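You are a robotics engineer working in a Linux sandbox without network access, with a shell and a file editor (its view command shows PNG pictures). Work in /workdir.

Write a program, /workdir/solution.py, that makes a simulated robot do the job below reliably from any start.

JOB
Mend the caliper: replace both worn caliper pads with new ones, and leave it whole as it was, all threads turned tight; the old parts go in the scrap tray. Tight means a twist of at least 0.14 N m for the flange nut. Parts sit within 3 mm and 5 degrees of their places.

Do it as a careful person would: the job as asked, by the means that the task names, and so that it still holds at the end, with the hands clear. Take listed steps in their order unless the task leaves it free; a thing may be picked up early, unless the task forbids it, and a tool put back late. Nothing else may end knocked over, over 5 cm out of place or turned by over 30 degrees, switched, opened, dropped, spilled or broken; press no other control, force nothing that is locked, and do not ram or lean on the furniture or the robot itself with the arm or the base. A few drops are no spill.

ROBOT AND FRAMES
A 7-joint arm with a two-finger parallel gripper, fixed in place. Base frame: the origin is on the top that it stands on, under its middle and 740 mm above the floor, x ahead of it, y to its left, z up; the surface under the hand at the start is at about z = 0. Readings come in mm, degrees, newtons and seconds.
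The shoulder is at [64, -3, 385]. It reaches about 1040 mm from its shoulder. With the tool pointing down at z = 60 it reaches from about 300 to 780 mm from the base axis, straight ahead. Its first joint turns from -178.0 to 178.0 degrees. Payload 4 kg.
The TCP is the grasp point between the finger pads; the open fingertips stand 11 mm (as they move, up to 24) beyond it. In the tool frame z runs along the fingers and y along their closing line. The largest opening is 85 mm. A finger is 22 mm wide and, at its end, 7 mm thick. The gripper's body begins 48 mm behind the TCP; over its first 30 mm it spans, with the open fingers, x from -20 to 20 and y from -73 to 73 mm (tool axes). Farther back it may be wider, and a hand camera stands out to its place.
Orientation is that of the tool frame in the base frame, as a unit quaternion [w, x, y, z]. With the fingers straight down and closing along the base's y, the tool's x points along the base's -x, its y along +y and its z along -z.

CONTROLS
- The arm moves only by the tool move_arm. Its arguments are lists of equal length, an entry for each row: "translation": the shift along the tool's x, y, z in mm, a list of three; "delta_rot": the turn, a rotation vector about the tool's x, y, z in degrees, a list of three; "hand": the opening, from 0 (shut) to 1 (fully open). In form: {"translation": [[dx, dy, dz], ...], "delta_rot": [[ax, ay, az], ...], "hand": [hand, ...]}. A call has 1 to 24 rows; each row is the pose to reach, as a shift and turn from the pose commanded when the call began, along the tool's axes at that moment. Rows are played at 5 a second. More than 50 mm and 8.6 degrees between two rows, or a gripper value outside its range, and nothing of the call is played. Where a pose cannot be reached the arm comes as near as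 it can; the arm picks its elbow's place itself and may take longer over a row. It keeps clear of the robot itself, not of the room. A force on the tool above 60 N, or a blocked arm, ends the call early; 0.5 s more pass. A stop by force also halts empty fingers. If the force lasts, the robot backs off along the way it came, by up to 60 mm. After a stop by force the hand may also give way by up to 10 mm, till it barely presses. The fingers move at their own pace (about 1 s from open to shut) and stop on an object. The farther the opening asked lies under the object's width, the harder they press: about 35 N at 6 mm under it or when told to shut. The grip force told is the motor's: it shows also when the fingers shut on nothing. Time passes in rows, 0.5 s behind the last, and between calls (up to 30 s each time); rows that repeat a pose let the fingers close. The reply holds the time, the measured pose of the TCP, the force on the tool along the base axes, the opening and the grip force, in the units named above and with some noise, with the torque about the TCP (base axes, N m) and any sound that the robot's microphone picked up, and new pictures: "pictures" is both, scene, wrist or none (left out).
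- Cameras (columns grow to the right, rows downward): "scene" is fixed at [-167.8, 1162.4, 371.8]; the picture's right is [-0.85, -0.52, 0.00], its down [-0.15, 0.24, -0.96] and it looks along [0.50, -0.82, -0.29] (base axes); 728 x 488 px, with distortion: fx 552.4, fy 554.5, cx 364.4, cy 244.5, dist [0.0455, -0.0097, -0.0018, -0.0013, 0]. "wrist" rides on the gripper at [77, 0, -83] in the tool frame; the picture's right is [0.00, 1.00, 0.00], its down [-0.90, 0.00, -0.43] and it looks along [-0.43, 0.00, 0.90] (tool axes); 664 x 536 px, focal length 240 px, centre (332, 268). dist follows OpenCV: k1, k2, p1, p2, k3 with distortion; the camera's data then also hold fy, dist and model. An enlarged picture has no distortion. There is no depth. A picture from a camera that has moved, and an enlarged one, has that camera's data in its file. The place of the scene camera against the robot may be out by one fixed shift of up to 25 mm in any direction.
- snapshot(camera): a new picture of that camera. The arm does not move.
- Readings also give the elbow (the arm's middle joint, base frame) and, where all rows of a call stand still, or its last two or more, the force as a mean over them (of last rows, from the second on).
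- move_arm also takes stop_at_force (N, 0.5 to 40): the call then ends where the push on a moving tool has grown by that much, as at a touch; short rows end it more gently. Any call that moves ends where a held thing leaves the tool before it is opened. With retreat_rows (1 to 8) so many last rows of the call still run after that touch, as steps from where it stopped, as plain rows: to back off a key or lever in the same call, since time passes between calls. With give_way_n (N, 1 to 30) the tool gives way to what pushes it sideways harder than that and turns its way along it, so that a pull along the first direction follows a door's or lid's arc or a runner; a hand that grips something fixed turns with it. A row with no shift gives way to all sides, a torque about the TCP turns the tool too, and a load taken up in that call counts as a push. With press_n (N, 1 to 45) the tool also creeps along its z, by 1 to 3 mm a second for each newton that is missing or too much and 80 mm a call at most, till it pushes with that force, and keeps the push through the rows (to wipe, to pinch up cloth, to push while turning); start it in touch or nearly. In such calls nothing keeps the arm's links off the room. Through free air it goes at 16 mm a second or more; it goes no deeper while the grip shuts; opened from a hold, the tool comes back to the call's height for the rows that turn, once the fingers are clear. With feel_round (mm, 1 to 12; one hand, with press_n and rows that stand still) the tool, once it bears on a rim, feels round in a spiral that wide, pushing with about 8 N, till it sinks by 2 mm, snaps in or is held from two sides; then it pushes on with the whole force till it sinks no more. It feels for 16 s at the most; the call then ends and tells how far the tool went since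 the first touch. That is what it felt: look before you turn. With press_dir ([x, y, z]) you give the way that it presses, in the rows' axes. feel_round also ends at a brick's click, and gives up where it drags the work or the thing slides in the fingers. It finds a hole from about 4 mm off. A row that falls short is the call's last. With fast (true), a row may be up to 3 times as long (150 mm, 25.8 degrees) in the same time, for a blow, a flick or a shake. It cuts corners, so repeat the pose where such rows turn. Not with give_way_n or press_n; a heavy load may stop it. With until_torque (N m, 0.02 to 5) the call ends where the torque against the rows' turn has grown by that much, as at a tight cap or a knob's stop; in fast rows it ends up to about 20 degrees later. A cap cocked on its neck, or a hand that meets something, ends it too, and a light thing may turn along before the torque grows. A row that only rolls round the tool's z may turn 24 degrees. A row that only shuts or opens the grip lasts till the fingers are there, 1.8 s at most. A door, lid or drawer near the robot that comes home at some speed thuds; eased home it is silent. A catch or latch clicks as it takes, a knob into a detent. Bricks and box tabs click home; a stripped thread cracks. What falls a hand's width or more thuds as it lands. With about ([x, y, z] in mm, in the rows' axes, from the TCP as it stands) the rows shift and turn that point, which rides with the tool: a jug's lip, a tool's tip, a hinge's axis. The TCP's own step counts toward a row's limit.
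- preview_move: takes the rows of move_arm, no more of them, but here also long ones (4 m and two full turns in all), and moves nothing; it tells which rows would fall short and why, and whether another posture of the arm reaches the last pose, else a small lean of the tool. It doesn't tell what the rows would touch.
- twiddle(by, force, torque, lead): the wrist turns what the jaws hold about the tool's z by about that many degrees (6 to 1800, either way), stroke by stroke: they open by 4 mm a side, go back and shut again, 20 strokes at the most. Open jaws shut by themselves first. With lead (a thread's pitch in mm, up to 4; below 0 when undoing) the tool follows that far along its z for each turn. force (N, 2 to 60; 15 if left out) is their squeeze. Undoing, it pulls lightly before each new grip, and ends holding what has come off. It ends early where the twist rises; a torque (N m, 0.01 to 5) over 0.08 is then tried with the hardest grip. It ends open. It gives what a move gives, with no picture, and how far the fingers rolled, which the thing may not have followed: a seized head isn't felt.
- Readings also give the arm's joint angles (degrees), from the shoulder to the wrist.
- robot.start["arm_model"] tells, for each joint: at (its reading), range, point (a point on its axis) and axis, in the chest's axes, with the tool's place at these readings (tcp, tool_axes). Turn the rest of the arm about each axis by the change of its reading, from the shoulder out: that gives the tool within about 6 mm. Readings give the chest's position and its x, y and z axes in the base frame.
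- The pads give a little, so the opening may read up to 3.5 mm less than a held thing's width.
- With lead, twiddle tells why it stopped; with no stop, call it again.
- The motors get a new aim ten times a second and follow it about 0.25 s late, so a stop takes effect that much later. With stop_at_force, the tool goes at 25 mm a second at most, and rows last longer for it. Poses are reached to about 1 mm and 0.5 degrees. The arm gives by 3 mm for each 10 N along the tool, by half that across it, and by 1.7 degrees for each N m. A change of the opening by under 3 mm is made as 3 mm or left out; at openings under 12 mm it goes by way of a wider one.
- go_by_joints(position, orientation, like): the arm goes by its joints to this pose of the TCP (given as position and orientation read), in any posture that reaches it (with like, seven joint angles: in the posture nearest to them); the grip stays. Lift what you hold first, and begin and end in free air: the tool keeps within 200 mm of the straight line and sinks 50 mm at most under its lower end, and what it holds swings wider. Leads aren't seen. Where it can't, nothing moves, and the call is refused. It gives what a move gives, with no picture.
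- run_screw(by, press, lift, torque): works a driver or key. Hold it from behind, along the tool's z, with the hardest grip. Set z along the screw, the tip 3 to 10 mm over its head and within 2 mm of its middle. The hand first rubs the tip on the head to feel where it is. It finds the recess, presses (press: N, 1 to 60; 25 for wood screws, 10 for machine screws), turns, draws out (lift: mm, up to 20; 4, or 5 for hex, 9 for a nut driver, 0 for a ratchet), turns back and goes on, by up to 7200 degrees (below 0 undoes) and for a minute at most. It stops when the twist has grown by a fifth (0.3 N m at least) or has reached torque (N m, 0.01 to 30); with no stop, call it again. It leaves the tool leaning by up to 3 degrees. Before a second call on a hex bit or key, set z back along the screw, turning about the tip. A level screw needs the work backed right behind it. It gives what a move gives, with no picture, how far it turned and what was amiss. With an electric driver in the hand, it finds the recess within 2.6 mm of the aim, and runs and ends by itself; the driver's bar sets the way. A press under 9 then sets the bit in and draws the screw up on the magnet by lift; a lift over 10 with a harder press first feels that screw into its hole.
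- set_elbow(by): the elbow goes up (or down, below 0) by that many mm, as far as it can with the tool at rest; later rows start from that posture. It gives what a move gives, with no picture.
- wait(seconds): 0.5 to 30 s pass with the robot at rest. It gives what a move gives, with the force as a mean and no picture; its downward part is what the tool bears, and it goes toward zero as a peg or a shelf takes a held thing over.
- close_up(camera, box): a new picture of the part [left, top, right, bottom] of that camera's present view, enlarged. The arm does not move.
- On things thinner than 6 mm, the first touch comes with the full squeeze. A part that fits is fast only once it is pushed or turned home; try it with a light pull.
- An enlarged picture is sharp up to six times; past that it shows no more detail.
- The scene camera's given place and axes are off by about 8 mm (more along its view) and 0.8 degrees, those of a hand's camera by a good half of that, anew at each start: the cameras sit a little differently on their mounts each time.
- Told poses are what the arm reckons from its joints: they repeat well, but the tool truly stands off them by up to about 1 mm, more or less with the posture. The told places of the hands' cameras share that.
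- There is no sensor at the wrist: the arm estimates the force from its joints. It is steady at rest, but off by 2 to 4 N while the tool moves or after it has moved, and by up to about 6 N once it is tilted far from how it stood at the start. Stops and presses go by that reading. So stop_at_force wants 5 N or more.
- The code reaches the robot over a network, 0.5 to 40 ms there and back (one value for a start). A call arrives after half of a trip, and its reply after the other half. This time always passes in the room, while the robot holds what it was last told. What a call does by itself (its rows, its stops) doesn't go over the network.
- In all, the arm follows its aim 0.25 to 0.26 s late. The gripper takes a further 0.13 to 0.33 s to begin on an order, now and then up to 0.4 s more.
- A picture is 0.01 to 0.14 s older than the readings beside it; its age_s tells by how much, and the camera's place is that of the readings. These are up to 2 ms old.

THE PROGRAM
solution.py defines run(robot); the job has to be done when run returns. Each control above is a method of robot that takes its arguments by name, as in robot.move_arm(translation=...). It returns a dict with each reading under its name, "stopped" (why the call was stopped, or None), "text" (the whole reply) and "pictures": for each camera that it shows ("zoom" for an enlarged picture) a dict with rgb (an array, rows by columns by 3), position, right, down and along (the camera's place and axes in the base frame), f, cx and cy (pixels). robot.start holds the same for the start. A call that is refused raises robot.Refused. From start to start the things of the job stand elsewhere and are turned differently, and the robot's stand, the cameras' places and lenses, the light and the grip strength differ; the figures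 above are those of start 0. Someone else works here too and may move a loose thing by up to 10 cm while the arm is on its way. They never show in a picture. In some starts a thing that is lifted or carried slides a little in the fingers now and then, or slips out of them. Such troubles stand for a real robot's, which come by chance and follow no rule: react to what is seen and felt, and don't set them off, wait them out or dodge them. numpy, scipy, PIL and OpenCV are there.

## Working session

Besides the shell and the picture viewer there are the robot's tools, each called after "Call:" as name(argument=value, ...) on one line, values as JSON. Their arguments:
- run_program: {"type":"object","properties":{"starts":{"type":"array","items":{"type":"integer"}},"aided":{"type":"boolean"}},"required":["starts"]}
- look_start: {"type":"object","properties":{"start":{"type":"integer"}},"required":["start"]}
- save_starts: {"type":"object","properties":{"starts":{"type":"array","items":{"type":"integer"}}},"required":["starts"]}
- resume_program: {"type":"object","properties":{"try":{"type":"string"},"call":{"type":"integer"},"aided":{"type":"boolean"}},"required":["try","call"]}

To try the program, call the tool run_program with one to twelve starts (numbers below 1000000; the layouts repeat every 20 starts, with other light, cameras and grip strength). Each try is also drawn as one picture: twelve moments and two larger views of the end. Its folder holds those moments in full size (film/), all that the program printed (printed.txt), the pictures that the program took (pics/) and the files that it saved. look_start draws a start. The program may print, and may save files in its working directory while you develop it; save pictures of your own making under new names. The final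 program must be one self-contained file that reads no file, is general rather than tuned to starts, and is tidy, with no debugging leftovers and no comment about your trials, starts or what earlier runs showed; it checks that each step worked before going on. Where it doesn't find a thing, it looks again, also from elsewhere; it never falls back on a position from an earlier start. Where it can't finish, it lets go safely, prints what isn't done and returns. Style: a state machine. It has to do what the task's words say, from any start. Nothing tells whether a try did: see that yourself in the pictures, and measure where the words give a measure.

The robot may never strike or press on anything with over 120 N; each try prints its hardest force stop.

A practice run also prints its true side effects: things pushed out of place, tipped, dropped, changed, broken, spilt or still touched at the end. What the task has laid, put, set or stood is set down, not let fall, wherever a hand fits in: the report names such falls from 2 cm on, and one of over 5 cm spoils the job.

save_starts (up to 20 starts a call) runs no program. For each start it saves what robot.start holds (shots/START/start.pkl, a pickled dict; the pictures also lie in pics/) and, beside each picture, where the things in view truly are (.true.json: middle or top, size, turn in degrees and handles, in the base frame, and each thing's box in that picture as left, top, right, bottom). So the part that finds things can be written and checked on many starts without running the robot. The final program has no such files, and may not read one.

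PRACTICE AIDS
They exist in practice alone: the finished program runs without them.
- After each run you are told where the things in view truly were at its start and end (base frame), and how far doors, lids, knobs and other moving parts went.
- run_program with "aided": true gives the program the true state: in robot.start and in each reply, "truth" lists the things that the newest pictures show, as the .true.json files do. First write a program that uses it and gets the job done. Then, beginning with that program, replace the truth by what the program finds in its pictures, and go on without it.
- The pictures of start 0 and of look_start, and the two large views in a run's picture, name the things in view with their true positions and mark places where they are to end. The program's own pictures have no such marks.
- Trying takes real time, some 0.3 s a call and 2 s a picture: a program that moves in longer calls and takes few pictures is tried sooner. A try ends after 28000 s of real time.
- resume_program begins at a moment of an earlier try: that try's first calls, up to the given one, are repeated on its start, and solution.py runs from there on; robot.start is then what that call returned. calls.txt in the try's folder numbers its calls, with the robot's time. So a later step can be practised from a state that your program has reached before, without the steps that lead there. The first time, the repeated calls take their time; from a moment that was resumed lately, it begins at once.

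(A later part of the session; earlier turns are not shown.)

View /tmp/m.png

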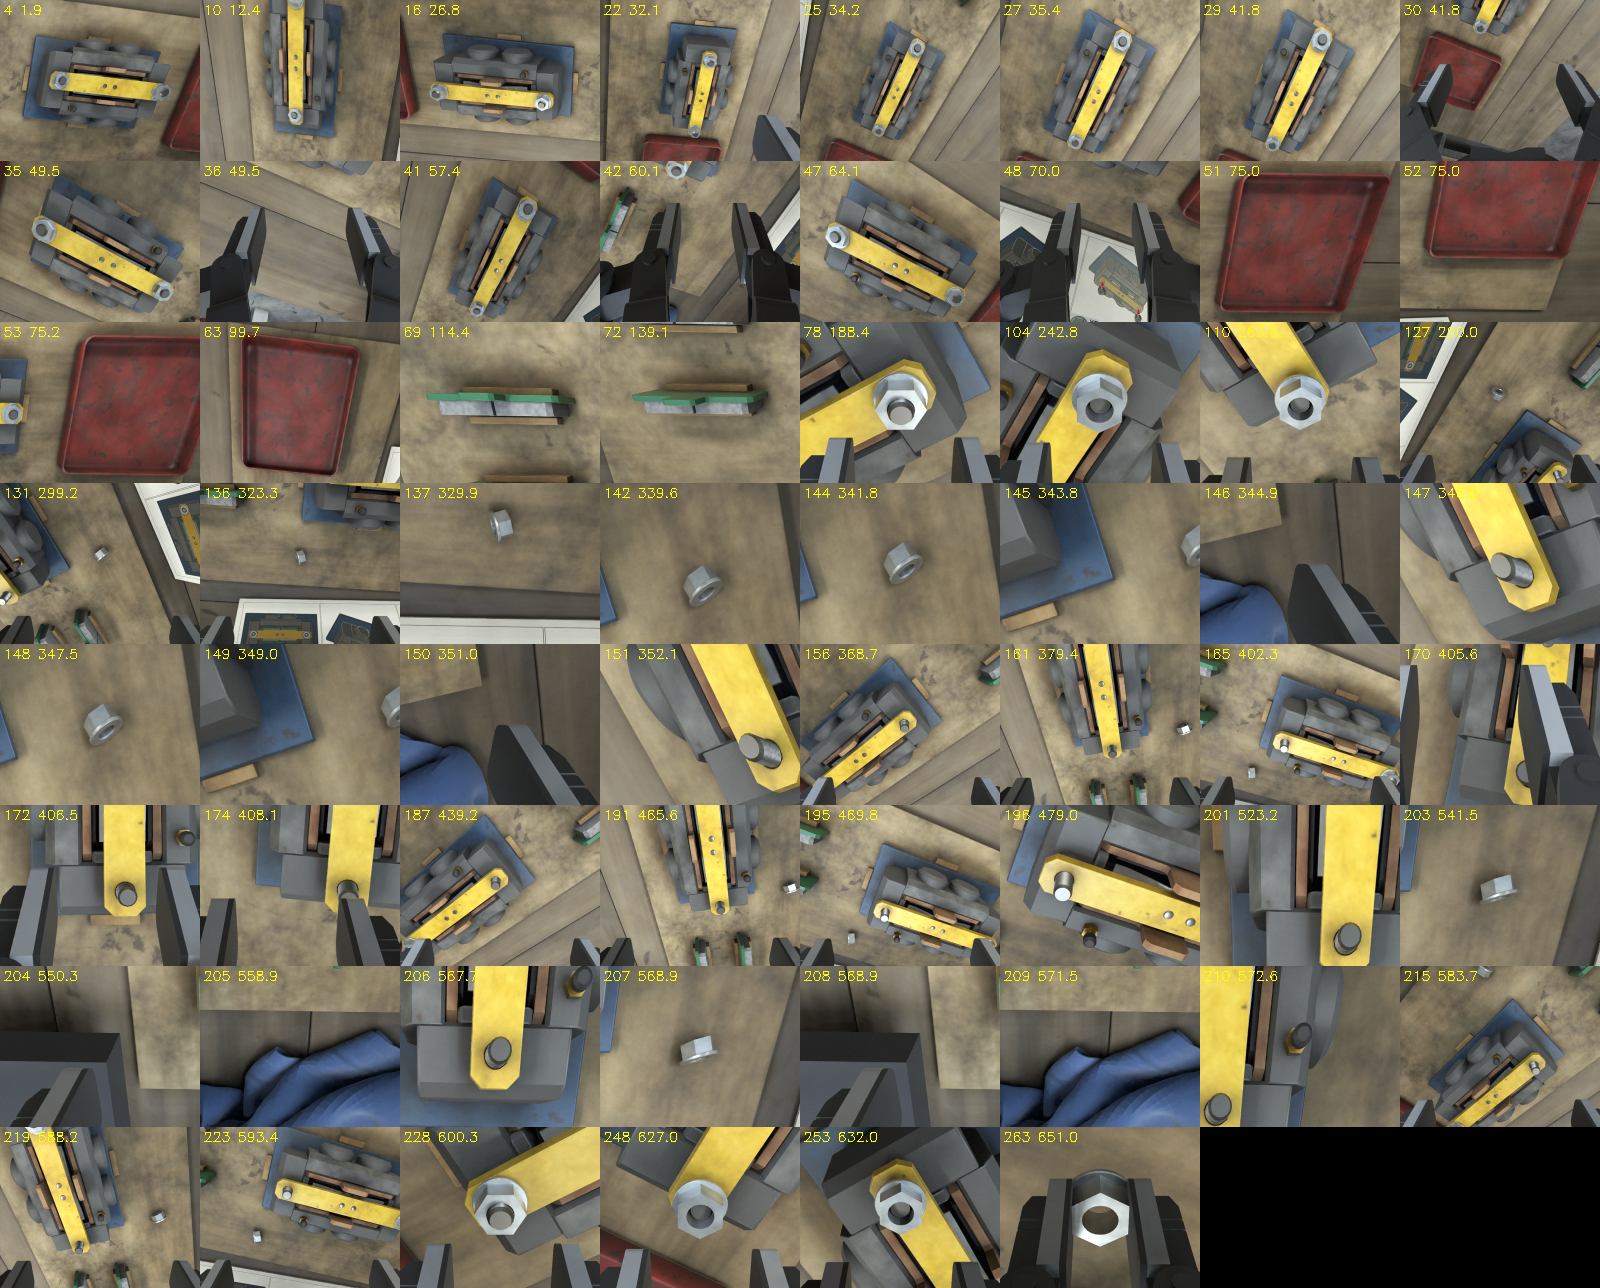

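```bash
cd /workdir; wc -l solution.py src/*.py; cmp solution.py /tmp/src_062 2>&1 | head; ls /tmp/src_062 | head; ls runs | tail -15; cat build.sh
```

```text
  1510 solution.py
   562 src/a_vision.py
   201 src/b_robot.py
   747 src/c_job.py
  3020 total
cmp: /tmp/src_062: Is a directory
a_vision.py
b_robot.py
c_job.py
058_start182
058_start186
059_start167
060_start176
061_start182
062_start1020
062_start1021
062_start1022
062_start1023
062_start1024
062_start1025
062_start1026
062_start1027
062_start1028
062_start1029
#!/bin/bash
# build.sh [final]
cd /workdir; cat src/a_vision.py src/b_robot.py src/c_job.py > dev/prog.py
if [ "$1" = final ]; then cp dev/prog.py solution.py; else cat dev/prog.py dev/wrap.py $1 > solution.py; fi
python3 -m py_compile solution.py && awk 'length>120{print "long line " NR}' dev/prog.py; wc -l dev/prog.py
```

```bash
cd /workdir; cat src/a_vision.py
```

```text
"""Mends the brake caliper: nuts off, retainer off, worn pads to the scrap tray, new pads in, all back and tight.

Things are found by their colours and outlines in the hand camera's pictures, and measured by fitting their shapes
to the edges there. Lengths are in mm and angles in degrees. A pose is a 4 x 4 matrix in the base frame. The hand's
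frame is the tool's turned over: its fingers point along -z and close along y, and the camera rides on its -x side.
"""
from contextlib import suppress
from enum import Enum, auto
from functools import lru_cache
from itertools import islice
from operator import itemgetter
from typing import NamedTuple

import cv2
import numpy as np
from numpy.linalg import inv, norm
from scipy.ndimage import maximum_filter
from scipy.signal import correlate
from scipy.spatial import ConvexHull
from scipy.spatial.transform import Rotation


class Trouble(Exception):
    """A step did not work out."""


class NoWay(Trouble):
    """A part can't be brought where it is to go with any grip, or with the one that it is held in."""


# ---------------------------------------------------------------------------------------------------------- poses

def pose(position=(0, 0, 0), yaw=0.0, pitch=0.0, roll=0.0):
    """Turned about z, then about its own y, then about its own x."""
    matrix = np.eye(4)
    matrix[:3, :3] = Rotation.from_euler('ZYX', [yaw, pitch, roll], degrees=True).as_matrix()
    matrix[:3, 3] = position
    return matrix


def nudge(twist):
    """The pose of a shift and a small turn, given as a rotation vector."""
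    matrix = pose(twist[:3])
    matrix[:3, :3] = Rotation.from_rotvec(twist[3:], degrees=True).as_matrix()
    return matrix


def apply(matrix, points):
    return np.asarray(points, float) @ matrix[:3, :3].T + matrix[:3, 3]


def raised(place, height):
    return pose((0, 0, height)) @ place


def yaw_of(place):
    return np.degrees(np.arctan2(place[1, 0], place[0, 0]))


def lean(place, other=np.eye(4)):
    """The angle between the z axes of two poses."""
    return np.degrees(np.arccos(np.clip(place[:3, 2] @ other[:3, 2], -1, 1)))


def apart(place, other):
    return norm(place[:3, 3] - other[:3, 3])


def wrap(angle, period=360):
    return (angle + period / 2) % period - period / 2


# --------------------------------------------------------------------------------------------------------- shapes

def prism(outline, low, high, axis=2):
    """The corners of an outline that is drawn out along an axis."""
    return np.vstack([np.insert(np.array(outline, float), axis, end, axis=1) for end in (low, high)])


def oblong(left, right, near, far, chamfer=0.0):
    return [(x + i * chamfer * k, y + j * chamfer * (1 - k))
            for x, i in ((left, 1), (right, -1)) for y, j in ((near, 1), (far, -1)) for k in (0, 1)]


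def polygon(radius, sides=24, centre=(0, 0)):
    angles = np.arange(sides) * 2 * np.pi / sides
    return np.column_stack([np.cos(angles), np.sin(angles)]) * radius + centre


class Solid:
    """A convex piece with points along its edges and on its faces. One without a colour is only in the way."""

    def __init__(self, corners, colour=None, spacing=2.0, sharp=True):
        self.corners, self.colour = np.array(corners, float), colour
        hull = ConvexHull(self.corners)
        self.planes = np.unique(hull.equations.round(6), axis=0)
        normals, scatter = hull.equations[:, :3], np.random.default_rng(0)
        edges, faces = [], []
        for i, triangle in enumerate(self.corners[hull.simplices]):
            for k, j in enumerate(hull.neighbors[i]):
                if sharp and j > i and normals[i] @ normals[j] < 0.9999:
                    a, b = np.delete(triangle, k, axis=0)
                    count = int(np.ceil(norm(b - a) / spacing))
                    edges += [[a + (b - a) * (n + 0.5) / count, (b - a) / norm(b - a), normals[i], normals[j]]
                              for n in range(count)]
            area = norm(np.cross(triangle[1] - triangle[0], triangle[2] - triangle[0])) / 2
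            shares = scatter.dirichlet([1, 1, 1], int(area / (1.5 * spacing) ** 2 + scatter.random()))
            faces += [[point, normals[i]] for point in shares @ triangle]
        self.edges, self.faces = np.reshape(edges, (-1, 4, 3)), np.reshape(faces, (-1, 2, 3))

    def distance(self, points):
        """Roughly how far outside the points are."""
        return (points @ self.planes[:, :3].T + self.planes[:, 3]).max(axis=1)

    def hides(self, points, eye, margin):
        """Which of the points lie behind this piece, as seen from the eye."""
        height = points @ self.planes[:, :3].T + self.planes[:, 3] - margin
        rate = (eye - points) @ self.planes[:, :3].T
        crossing = -height / np.where(np.abs(rate) < 1e-9, 1e-9, rate)
        enter = np.where(rate <= -1e-9, crossing, 0).max(axis=1).clip(0)
        leave = np.where(rate > -1e-9, crossing, 1).min(axis=1).clip(None, 1)
        return enter < leave


class Shape:
    """The pieces of a thing. A bore along z is given by each of its rims: (x, y, z, radius)."""

    def __init__(self, *solids, bores=()):
        self.solids = solids
        self.corners = np.vstack([solid.corners for solid in solids])
        self.skin = np.vstack([points[:, 0] for solid in solids for points in (solid.edges, solid.faces)])
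        self.middle = (self.corners.min(axis=0) + self.corners.max(axis=0)) / 2
        self.edges, self.edge_colours = self._outer('edges', bores)
        self.faces, self.face_colours = self._outer('faces', bores)
        for x, y, z, radius in bores:
            face = (0, 0, np.sign(z - self.middle[2]))
            rim = [[(x + radius * c, y + radius * s, z), (-s, c, 0), face, (-c, -s, 0)] for c, s in polygon(1)]
            self.edges = np.vstack([self.edges, rim])
            self.edge_colours = np.append(self.edge_colours, [solids[0].colour] * len(rim))

    def _outer(self, kind, bores):
        """The edge or face points that no other piece covers, with their colours."""
        kept, colours = [], []
        for solid in self.solids:
            samples = getattr(solid, kind)
            keep = np.full(len(samples), solid.colour is not None)
            for other in self.solids:
                if other is not solid:
                    keep &= other.distance(samples[:, 0]) > 0.05
            for x, y, _, radius in bores:
                keep &= norm(samples[:, 0, :2] - (x, y), axis=1) > radius + 0.5
            kept.append(samples[keep])
            colours += [solid.colour] * keep.sum()
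        return np.vstack(kept), np.array(colours)

    def distance(self, points):
        return np.min([solid.distance(points) for solid in self.solids], axis=0)

    def travel(self, place, other):
        """The farthest that a corner goes from one pose to another."""
        return norm(apply(place, self.corners) - apply(other, self.corners), axis=1).max()


# The caliper's frame lies on the board under its middle: y along the studs, x toward the bleed nipple.
BOARD_TOP, TRAY_FLOOR = 12.0, 4.0
STUD_Y, THREAD_TRAVEL, THREAD_PITCH = 70.0, 9.0, 1.5
SLOT_X, SLOT_Z, RETAINER_Z, NUT_Z = 20.4, 28.0, 79.0, 87.0
NUT_FLATS, NUT_FLANGE, RETAINER_WIDTH, RETAINER_THICKNESS = 17.0, 21.6, 22.0, 9.0
TAB_WIDTH, PAD_THICKNESS, PAD_HEIGHT = 28.0, 5.0, 44.0


def caliper_shape():
    solids = [Solid(prism(oblong(-59.8, 59.8, -99.8, 99.8), 0, 9.3), 'blue', 3),
              Solid(prism(oblong(-5.8, 5.8, -46.7, 46.7), 30, 69.4), 'grey'),
              Solid(prism(polygon(5, 6, (32, -42)), 70, 93))]
    for s in (-1, 1):
        wall = [(23.2, 9), (23.2, 69.6), (24.8, 74), (38.1, 74), (44, 65.8), (44, 9)]
        end = [(57.5, 9), (57.5, 73.9), (80, 73.9), (86, 65.8), (86, 9)]
        stud = (0, s * STUD_Y)
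        solids += [Solid(prism(np.multiply(wall, (s, 1)), -56.6, 56.6, axis=1), 'grey', 3),
                   Solid(prism(np.multiply(end, (s, 1)), -35.6, 35.6, axis=0), 'grey', 3),
                   Solid(prism(oblong(-16.7, 16.7, s * 49.4, s * 55.8), 30, 73.5), 'grey'),
                   Solid(prism(polygon(10.1, 24, stud), 70, RETAINER_Z), 'grey'),
                   Solid([*prism(polygon(4.9, 16, stud), 75, 101), *prism(polygon(4.1, 16, stud), 76, 101.8)], 'grey')]
        solids += [Solid(prism(polygon(23, 12, (y, 44)), s * 40, s * 58, axis=0), spacing=6) for y in (-26, 26)]
    return Shape(*solids)


def pad_shape(colour, lining):
    """The frame lies in the middle of the backing's lower edge, with the lining toward +x."""
    return Shape(Solid(prism(oblong(-55, 55, 0, 44, 3.9), -2.5, 2.5, axis=0), colour),
                 Solid(prism(oblong(-14, 14, 35, 66, 3), -2.5, 2.5, axis=0), colour),
                 Solid(prism(oblong(-48, 48, 1, 43, 3), 0, 2.5 + lining, axis=0), 'grey'))


def tray_shape():
    """The frame lies under the tray's middle."""
    walls = [oblong(s * 82, s * 85, -82, 82) for s in (-1, 1)] + [oblong(-77, 77, s * 87, s * 90) for s in (-1, 1)]
    return Shape(Solid(prism(oblong(-84, 84, -89, 89, 6), 0, TRAY_FLOOR), 'red', 5),
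                 *[Solid(prism(wall, 1, 30), 'red', 5) for wall in walls])


CALIPER, TRAY = caliper_shape(), tray_shape()
NEW_PAD, WORN_PAD = pad_shape('green', 11), pad_shape('rust', 3)
STAND = Shape(*[Solid(prism(oblong(x, x + 5, -40, 40), 0, 14), spacing=10) for x in (-8.5, 14.5)])
RETAINER = Shape(Solid(prism(oblong(-11.1, 11.1, -83, 83, 5.1), 1, 8), 'yellow'),
                 Solid(prism(oblong(-13, 13, -42, 42), -5.8, -1), spacing=6),
                 Solid(prism(oblong(-10, 10, -38, 38), -6, -5), 'grey', sharp=False),
                 bores=[(0, s * STUD_Y, 8, 5.2) for s in (-1, 1)])
NUT = Shape(Solid(prism(polygon(9.8, 6)[:, ::-1], 0.5, 10.8), 'steel', 1.2),
            Solid(prism(polygon(NUT_FLANGE / 2), 0, 1.7), 'steel', 1.5), bores=[(0, 0, z, 5.2) for z in (0, 10.8)])
FINGER = Shape(*[Solid(prism(oblong(-11, 11, 0, 37, 2.5), low, high, axis=1), 'grey', 1)
                 for low, high in ((0, 1.45), (1.6, 6.7))])


def tip_depth(gap):
    """How far the fingertips stand beyond the TCP; they swing on links."""
    return np.sqrt(57.15 ** 2 - (gap / 2 - 5.8) ** 2) - 32.85


@lru_cache(maxsize=None)
def hand_shape(gap):
    """The room that the fingers, their links, the body and the camera take up."""
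    side, tip = gap / 2, -tip_depth(gap)
    solids = [Solid(prism(oblong(-38, 38, -42, 42, 14), 74, 220), spacing=8),
              Solid(prism(oblong(-20, 20, -30, 30), 48, 80), spacing=8)]
    for s in (-1, 1):
        finger = [(side + 3, tip + 8), (side + 13, tip + 8), (side + 26, tip + 36), (side + 3, tip + 40)]
        links = [(side + 2, tip + 34), (side + 20, tip + 30), (52 + side / 2, 50), (52 + side / 2, 78), (4, 62)]
        solids += [Solid(prism(oblong(-11, 11, s * (side - 1), s * (side + 7)), tip, tip + 37), spacing=3),
                   Solid(prism(np.multiply(finger, (s, 1)), -9, 9, axis=0), spacing=4),
                   Solid(prism(np.multiply(links, (s, 1)), -20, 20, axis=0), spacing=6)]
    return Shape(*solids)


CAMERA_HOUSING = Shape(Solid(prism(oblong(-105, -35, -25, 25), 70, 125), spacing=8))
BOARD = Shape(Solid(prism(oblong(-110, 170, -360, 360), -100, 0), spacing=100),
              Solid(prism(oblong(-900, 900, -900, 900), -100, -BOARD_TOP), spacing=300))
LEAFLET = Shape(Solid(prism([(192, -12), (325, 260), (400, -12)], -210, 210, axis=1), spacing=50))


# ------------------------------------------------------------------------------------------------------- pictures

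# Each colour is a stretch in the plane of log(red / green) and log(blue / green): its two ends and its breadth.
COLOURS = {
    'grey': ((-0.03, 0.04), (0.01, -0.03), 0.06),
    'steel': ((-0.05, 0.06), (0.02, -0.06), 0.06),
    'blue': ((-0.06, 0.08), (-0.25, 0.30), 0.06),
    'wood': ((0.06, -0.12), (0.12, -0.23), 0.06),
    'rust': ((0.19, -0.18), (0.24, -0.29), 0.07),
    'red': ((0.33, -0.02), (0.80, -0.03), 0.10),
    'green': ((-0.21, -0.21), (-0.56, -0.23), 0.14),
    'yellow': ((0.00, -0.46), (0.18, -1.20), 0.14),
}
SHINY = ('rust', 'yellow')


def likeness(rgb, colour):
    """How well white-balanced pixels match a colour, from 0 to 1."""
    first, last, breadth = (np.array(entry) for entry in COLOURS[colour])
    tint = np.log((rgb[..., ::2] + 8) / (rgb[..., 1:2] + 8)) - first
    share = (tint @ (last - first) / norm(last - first) ** 2).clip(0, 1)
    return 1 / (1 + (norm(tint - share[..., None] * (last - first), axis=-1) / breadth) ** 4)


def likenesses(rgb, colours):
    """The same with a colour for each row of pixels. Shiny things also pass where glare has bleached them."""
    match = np.zeros(rgb.shape[:-1])
    for colour in set(colours):
        pixels = rgb[colours == colour]
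        glare = np.clip((pixels.max(axis=-1) - 230) / 25, 0, 0.8) * (colour in SHINY)
        match[colours == colour] = np.maximum(likeness(pixels, colour), glare)
    return match


def camera_pose(picture):
    camera = pose(picture['position'])
    axes = np.column_stack([picture[axis] for axis in ('right', 'down', 'along')])
    camera[:3, :3] = Rotation.from_matrix(axes).as_matrix()
    return camera


class View:
    """A picture with its camera. Things in it are given as pairs of a shape and a pose."""

    def __init__(self, picture, camera, white, hand=None, gap=None):
        self.image = cv2.GaussianBlur(np.float32(picture['rgb'] * max(white) / white).clip(0, 255), (0, 0), 0.7)
        self.focal, self.centre = picture['f'], np.array([picture['cx'], picture['cy']]) - 0.5
        self.camera, self.hand, self.gap = camera, hand, gap

    def project(self, points):
        local = apply(inv(self.camera), points)
        return local[..., :2] / local[..., 2:].clip(1) * self.focal + self.centre

    def sample(self, pixels):
        grid = np.float32(pixels).reshape(len(pixels), -1, 2)
        found = cv2.remap(self.image, grid, None, cv2.INTER_LINEAR, borderMode=cv2.BORDER_REPLICATE)
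        return found.reshape(pixels.shape[:-1] + (3,))

    def shows(self, points, others=(), own=None):
        """Which points are in the picture, and not behind the hand, other things or the thing they belong to."""
        pixels = self.project(points)
        shown = ((pixels > 3) & (pixels < np.array(self.image.shape[1::-1]) - 4)).all(axis=1)
        screens = [(*thing, 0.3) for thing in others] + ([(*own, -0.05)] if own else [])
        if self.hand is not None and not (own and own[0] is FINGER):
            screens.append((hand_shape(round(self.gap)), self.hand, -0.4))
        for shape, place, margin in screens:
            local, eye = apply(inv(place), points), apply(inv(place), self.camera[:3, 3])
            for solid in shape.solids:
                shown[shown] = ~solid.hides(local[shown], eye, margin)
        return shown

    def faces(self, shape, place, others=()):
        """The points of a thing's faces that can be seen, with the colours that they should have."""
        points, normals = apply(place, shape.faces[:, 0]), shape.faces[:, 1] @ place[:3, :3].T
        sight = self.camera[:3, 3] - points
        keep = (normals * sight).sum(axis=1) > 0.15 * norm(sight, axis=1)
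        keep[keep] = self.shows(points[keep], others, (shape, place))
        return points[keep], shape.face_colours[keep]


def likeliest_caliper(view):
    """The pose, of all within the arm's reach, at which the colours in a view are most like the whole caliper's."""
    probes = {'blue': [(x, y, 9) for x in (-52, 52) for y in range(-90, 91, 20)],
              'grey': [(x, y, 72) for x in (-32, 32) for y in range(-75, 76, 15)],
              'yellow': [(0, y, NUT_Z) for y in range(-50, 51, 10)],
              'wood': [(x, y, 0) for x, y in polygon(1) * (105, 135)]}
    spots = np.mgrid[-700:701:8, -700:701:8, BOARD_TOP:BOARD_TOP + 1].reshape(3, -1).T
    spots = spots[(np.abs(norm(spots, axis=1) - 500) < 200) & view.shows(spots)]
    yaws = range(-90, 90, 10)
    scores = np.ones((len(yaws), len(spots)))
    for colour, points in probes.items():
        chart = cv2.blur(np.float32(likeness(view.image, colour)), (3, 3))
        for row, yaw in zip(scores, yaws):
            pixels = np.float32(view.project(spots[:, None] + apply(pose(yaw=yaw), points)))
            row *= cv2.remap(chart, pixels, None, cv2.INTER_NEAREST).mean(axis=1) + (0.5 if colour in SHINY else 0.1)
    turn, spot = np.unravel_index(scores.argmax(), scores.shape)
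    return pose(spots[spot], yaws[turn])


def likely_places(view, shape, postures, frame):
    """Where a shape in one of some postures has its upper edges on a view's edges, round a frame: the best first."""
    pitch, colour = max(np.ptp(shape.corners, axis=0).max() / 55, 1.5), shape.solids[0].colour
    grid = np.mgrid[-200:200:pitch, -420:420:pitch, :1][..., 0].transpose(1, 2, 0)
    shown = view.shows(apply(frame, grid.reshape(-1, 3))).reshape(grid.shape[:2])

    @lru_cache(maxsize=None)
    def edges_at(height):
        """The edges near the shape's colour, as seen on a level: complex numbers at twice their angle."""
        rgb = view.sample(view.project(apply(raised(frame, height), grid)))
        slopes = np.tensordot((1, 1j), np.gradient(np.log(rgb + 20), axis=(0, 1)), axes=1)
        near = cv2.dilate(likenesses(rgb, np.full(len(rgb), colour)), np.ones((5, 5)))
        edges = np.square(slopes).sum(axis=2) / (np.square(np.abs(slopes)).sum(axis=2) + 0.01)
        return np.complex64(edges * shown * (0.2 + 0.8 * near))

    best, owner = np.zeros(shown.shape), np.zeros(shown.shape, int)
    for index, posture in enumerate(postures):
        points = apply(posture, shape.edges[:, 0])
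        tangent, first, second = (shape.edges[:, 1:] @ posture[:3, :3].T).transpose(1, 0, 2)
        upper, levels, score = (first[:, 2] > 0.9) != (second[:, 2] > 0.9), 4 * np.round(points[:, 2] / 4), 0
        for height in np.unique(levels[upper]):
            here, stencil = upper & (levels == height), np.zeros((91, 91), np.complex64)
            cells = np.round(points[here, :2] / pitch).astype(int) + 45
            np.add.at(stencil, tuple(cells.T), -np.square(tangent[here, :2] @ (1, 1j)))
            score = score + correlate(edges_at(height), stencil, 'same', 'fft').real / upper.sum()
        owner[score > best], best = index, np.maximum(best, score)
    peaks = sorted(zip(*np.nonzero((best == maximum_filter(best, 7)) & (best > 0.15))), key=lambda cell: -best[cell])
    return [frame @ pose(grid[cell]) @ postures[owner[cell]] for cell in peaks]


def likely_poses(views, shape, spot, others):
    """Where a shape, in any attitude near a spot, has its faces on their colours in some views: the best first."""
    pitch, size, corner = 3, (70, 70, 56), np.array([*(spot[:2] - 105), -9])
    grid = corner + pitch * np.indices(size).reshape(3, -1).T
    free = np.pad(np.ones(np.subtract(size, 2), bool), 1).ravel()
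    for other, place in others:
        free &= other.distance(apply(inv(place), grid)) > -2
    colours, colour_of = np.unique(shape.face_colours[::5], return_inverse=True)
    points, normals = shape.faces[::5, 0] - shape.middle, shape.faces[::5, 1]
    charts, twins = [], [thing for thing in others if thing[0] is shape]
    for view in views:
        rgb = view.sample(view.project(grid).reshape(size[0], -1, 2)).reshape(-1, 3)
        unclaimed = view.shows(grid, others) & view.shows(2 * grid - view.camera[:3, 3], twins)
        telling = {'grey': 0.1, 'steel': np.clip(4 * (rgb.mean(axis=1) / np.median(view.image) - 1.1), 0, 1)}
        gains = [likeness(rgb, colour) * (0.5 + telling.get(colour, 1)) - 0.5 for colour in colours]
        charts.append(np.multiply(gains, free & unclaimed))

    def merit(turns, spots):
        cells = np.round((turns @ points.T + (spots - corner)[..., None]) / pitch).astype(int)
        cells = np.ravel_multi_index(tuple(cells.transpose(1, 0, 2)), size, mode='clip')
        total = free[cells] - 1.0
        for view, chart in zip(views, charts):
            sight = np.einsum('ni,nij->nj', view.camera[:3, 3] - spots, turns)
            total += (sight / norm(sight, axis=1, keepdims=True) @ normals.T).clip(0) * chart[colour_of, cells]
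        return total.sum(axis=1)

    chance = np.random.default_rng(0)
    turns, spots = Rotation.random(6000, chance).as_matrix(), corner + chance.uniform(30, (180, 180, 130), (6000, 3))
    merits = merit(turns, spots)
    for stride in np.geomspace(20, 1, 100):
        steps = chance.normal(0, stride, (2, *spots.shape))
        trial = Rotation.from_rotvec(steps[0], degrees=True).as_matrix() @ turns, spots + steps[1] / 2
        better = (trial_merits := merit(*trial)) > merits
        turns[better], spots[better], merits[better] = trial[0][better], trial[1][better], trial_merits[better]
        fittest = np.argsort(-merits)[:int(0.96 * len(merits))]
        turns, spots, merits = turns[fittest], spots[fittest], merits[fittest]
    places = []
    for turn, middle in zip(turns, spots):
        place = pose(middle - turn @ shape.middle)
        place[:3, :3] = turn
        if all(shape.travel(place, other) > 10 for other in places):
            places.append(place)
    return places


# -------------------------------------------------------------------------------------------------------- fitting

class Trace:
    """The edges of a picture that lie within reach of the visible edges of a shape."""

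    def __init__(self, view, shape, place, reach, others=()):
        points = apply(place, shape.edges[:, 0])
        tangent, first, second = (shape.edges[:, 1:] @ place[:3, :3].T).transpose(1, 0, 2)
        sight = view.camera[:3, 3] - points
        sight /= norm(sight, axis=1, keepdims=True)
        facing = np.stack([(first * sight).sum(axis=1), (second * sight).sum(axis=1)])
        outline = facing.min(axis=0) < 0.02
        keep = (facing.max(axis=0) > 0.06) & (outline | ((first * second).sum(axis=1) < 0.85))
        keep &= np.abs((tangent * sight).sum(axis=1)) < 0.95
        keep[keep] = view.shows(points[keep], others, (shape, place))
        across = np.cross(tangent[keep], sight[keep])
        outward = np.copysign(1, (across * (first + second)[keep]).sum(axis=1, keepdims=True))
        self.points, self.outline = points[keep], outline[keep]
        self.across = across * outward / norm(across, axis=1, keepdims=True)
        self.offsets = self.strengths = self.pixel = np.zeros((0, 1))
        if keep.any():
            self._search(view, shape.edge_colours[keep], reach)

    def _search(self, view, colours, reach):
        """Finds the steps in colour across each edge point, and weighs them by the colours on their two sides."""
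        pixels = view.project(self.points)
        stride = (view.project(self.points + 0.1 * self.across) - pixels) / 0.1
        self.pixel = 1 / norm(stride, axis=1, keepdims=True)
        rung, ladder = np.maximum(reach / 10, 0.7 * self.pixel), np.arange(-14, 15)
        rgb = view.sample(pixels[:, None] + (rung * ladder)[..., None] * stride[:, None])
        contrast = norm(rgb[:, 2:] - rgb[:, :-2], axis=2) / (norm(rgb[:, 2:] + rgb[:, :-2], axis=2) / 2 + 60)
        before, here, after = contrast[:, 1:-3], contrast[:, 2:-2], contrast[:, 3:-1]
        peak = (here > before) & (here >= after)
        self.offsets = rung * (ladder[3:-3] + peak * (after - before) / np.maximum(2 * here - before - after, 1e-6) / 2)
        match = likenesses(rgb, colours)
        inside, outside = match[:, :-6], match[:, 6:]
        gate = np.where(self.outline[:, None], inside * (1 - 0.6 * outside), 0.4 * inside * outside)
        self.strengths = peak * gate * here ** 2 / (here ** 2 + 0.06 ** 2)

    def rates(self, frame):
        """How far each point moves across its edge for a twist that is given in this frame."""
        points, across = apply(inv(frame), self.points), self.across @ frame[:3, :3]
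        return np.hstack([across, np.radians(np.cross(points, across))])

    def pull(self, moved, width):
        """Where the picture's edges draw each point once it has moved so far, and how strongly."""
        width = np.maximum(width, 0.7 * self.pixel)
        near = self.strengths * np.exp(-0.5 * ((self.offsets - moved[:, None]) / width) ** 2)
        total = near.sum(axis=1)
        return (near * self.offsets).sum(axis=1) / (total + 1e-9), total / (total + 0.15)


def settle(terms, slack, so_far, reach):
    """The twist that brings traces, each with its rates, onto the edges; slack is how far it is likely to go."""
    stiffness, twist = 1 / np.square(slack), np.zeros(len(slack))
    for width in np.geomspace(reach / 2, reach / 5, 6):
        matrix, vector = np.diag(stiffness), -stiffness * so_far
        for trace, rates in terms:
            offsets, weights = trace.pull(rates @ twist, width)
            matrix += rates.T @ (rates * weights[:, None])
            vector += rates.T @ (weights * offsets)
        twist = np.linalg.solve(matrix, vector)
    return twist


# How far a thing is likely to be from a guess: along x, y and z, and about them.
LEVEL = (20, 20, 0.05, 0.02, 0.02, 20)
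LOOSE = (10, 10, 8, 15, 15, 10)
SEATED = (2.5, 2.5, 2.5, 0.5, 0.5, 1)
CLAMPED = (2, 2, 0.15, 0.02, 0.02, 0.5)
THREADED = (0.2, 0.2, 5, 0.02, 0.02, 20)
GRIPPED = (4, 0.3, 4, 0.4, 8, 0.4)
PINCHED = (1.2, 0.3, 4, 0.4, 3, 0.4)


def upright(shape, place):
    """A level frame in the middle of a thing, with y along it."""
    return pose(apply(place, shape.middle), yaw_of(place @ pose(yaw=90)) - 90)


def fit(shape, place, views, slack, reach, others=(), pivot=None):
    """Moves a shape from a guess onto the edges in the views, about its middle or about a pivot."""
    pivot, so_far = upright(shape, place) if pivot is None else pivot, np.zeros(6)
    for stage in [r for r in (16, 8, 4, 4, 2, 2, 1, 1) if r <= reach]:
        traces = [Trace(view, shape, place, stage, others) for view in views]
        twist = settle([(trace, trace.rates(pivot)) for trace in traces], slack, so_far, stage)
        place, pivot = pivot @ nudge(twist) @ inv(pivot) @ place, pivot @ pose(twist[:3])
        so_far += twist
    return place


def agreement(shape, place, views, others=()):
    """How well the views show a thing at a pose, from 0 to 1: by its edges and by its colours."""
    edges, colours = [], []
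    for view in views:
        trace = Trace(view, shape, place, 1, others)
        edges += list(trace.pull(np.zeros(len(trace.points)), 0.5)[1])
        points, wanted = view.faces(shape, place, others)
        if len(points):
            colours += list(likenesses(view.sample(view.project(points)), wanted))
    return np.sum(edges) / max(len(edges), 40) * np.sum(colours) / max(len(colours), 10)


def best_fit(shape, guesses, views, slack, reach, others=(), pivot=None):
    """Fits from each guess, then hops on from the best while that gives a better one: its agreement and its pose."""
    strides = np.diag([2 * reach] * 3 + list(slack[3:]))[np.array(slack) >= 3]
    score, best = 0.0, guesses[0]
    for _ in range(6):
        places = [fit(shape, guess, views, slack, reach, others, pivot) for guess in guesses]
        scores = [agreement(shape, place, views, others) for place in places]
        if max(scores, default=0) <= 1.05 * score:
            break
        score, best = max(scores), places[np.argmax(scores)]
        frame = upright(shape, best) if pivot is None else pivot
        guesses = [frame @ nudge(way * stride) @ inv(frame) @ best for stride in strides for way in (-1, 1)]
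    return score, best


def calibrate(views, finger_views, caliper):
    """Corrects the views' cameras till the caliper stands still in them and the fingers are where they must be.

    The unknowns are a twist of the camera on its mount, one of the caliper, and the arm's own error at each view.
    Returns the correction, as a pose in the frame of the camera as told, and the caliper's pose.
    """
    mount, so_far = np.eye(4), np.zeros(12 + 3 * len(views))
    for stage, reach in enumerate((16, 8, 8, 4, 4, 2, 2, 4, 2, 2, 1, 1, 1)):
        with_fingers = stage > 6
        things, terms = [(CALIPER, caliper), (RETAINER, raised(caliper, RETAINER_Z))], []
        for view, own in zip(views, np.eye(len(views))):
            for thing, other in (things, things[::-1]):
                trace = Trace(view, *thing, reach, [other])
                rates = [-trace.rates(view.camera), trace.rates(caliper), np.kron(own, -trace.across)]
                terms.append((trace, np.hstack(rates)))
        for view in finger_views * with_fingers:
            for turn in (0, 180):
                finger = view.hand @ pose(yaw=turn) @ pose((0, view.gap / 2, -tip_depth(view.gap)))
                trace = Trace(view, FINGER, finger, reach)
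                terms.append((trace, np.pad(-trace.rates(view.camera), ((0, 0), (0, len(so_far) - 6)))))
        slack = [6, 6, 6, 0.3, 0.3, 0.3, 20, 20, 1 if with_fingers else 0.02, 0.002, 0.002, 20] + [0.4] * 3 * len(views)
        twist = settle(terms, slack, so_far, reach)
        so_far += twist
        mount, caliper = mount @ nudge(twist[:6]), caliper @ nudge(twist[6:12])
        for view in views + finger_views:
            view.camera = view.camera @ nudge(twist[:6])
        for view, error in zip(views, twist[12:].reshape(-1, 3)):
            view.camera = pose(error) @ view.camera
    return mount, caliper
```

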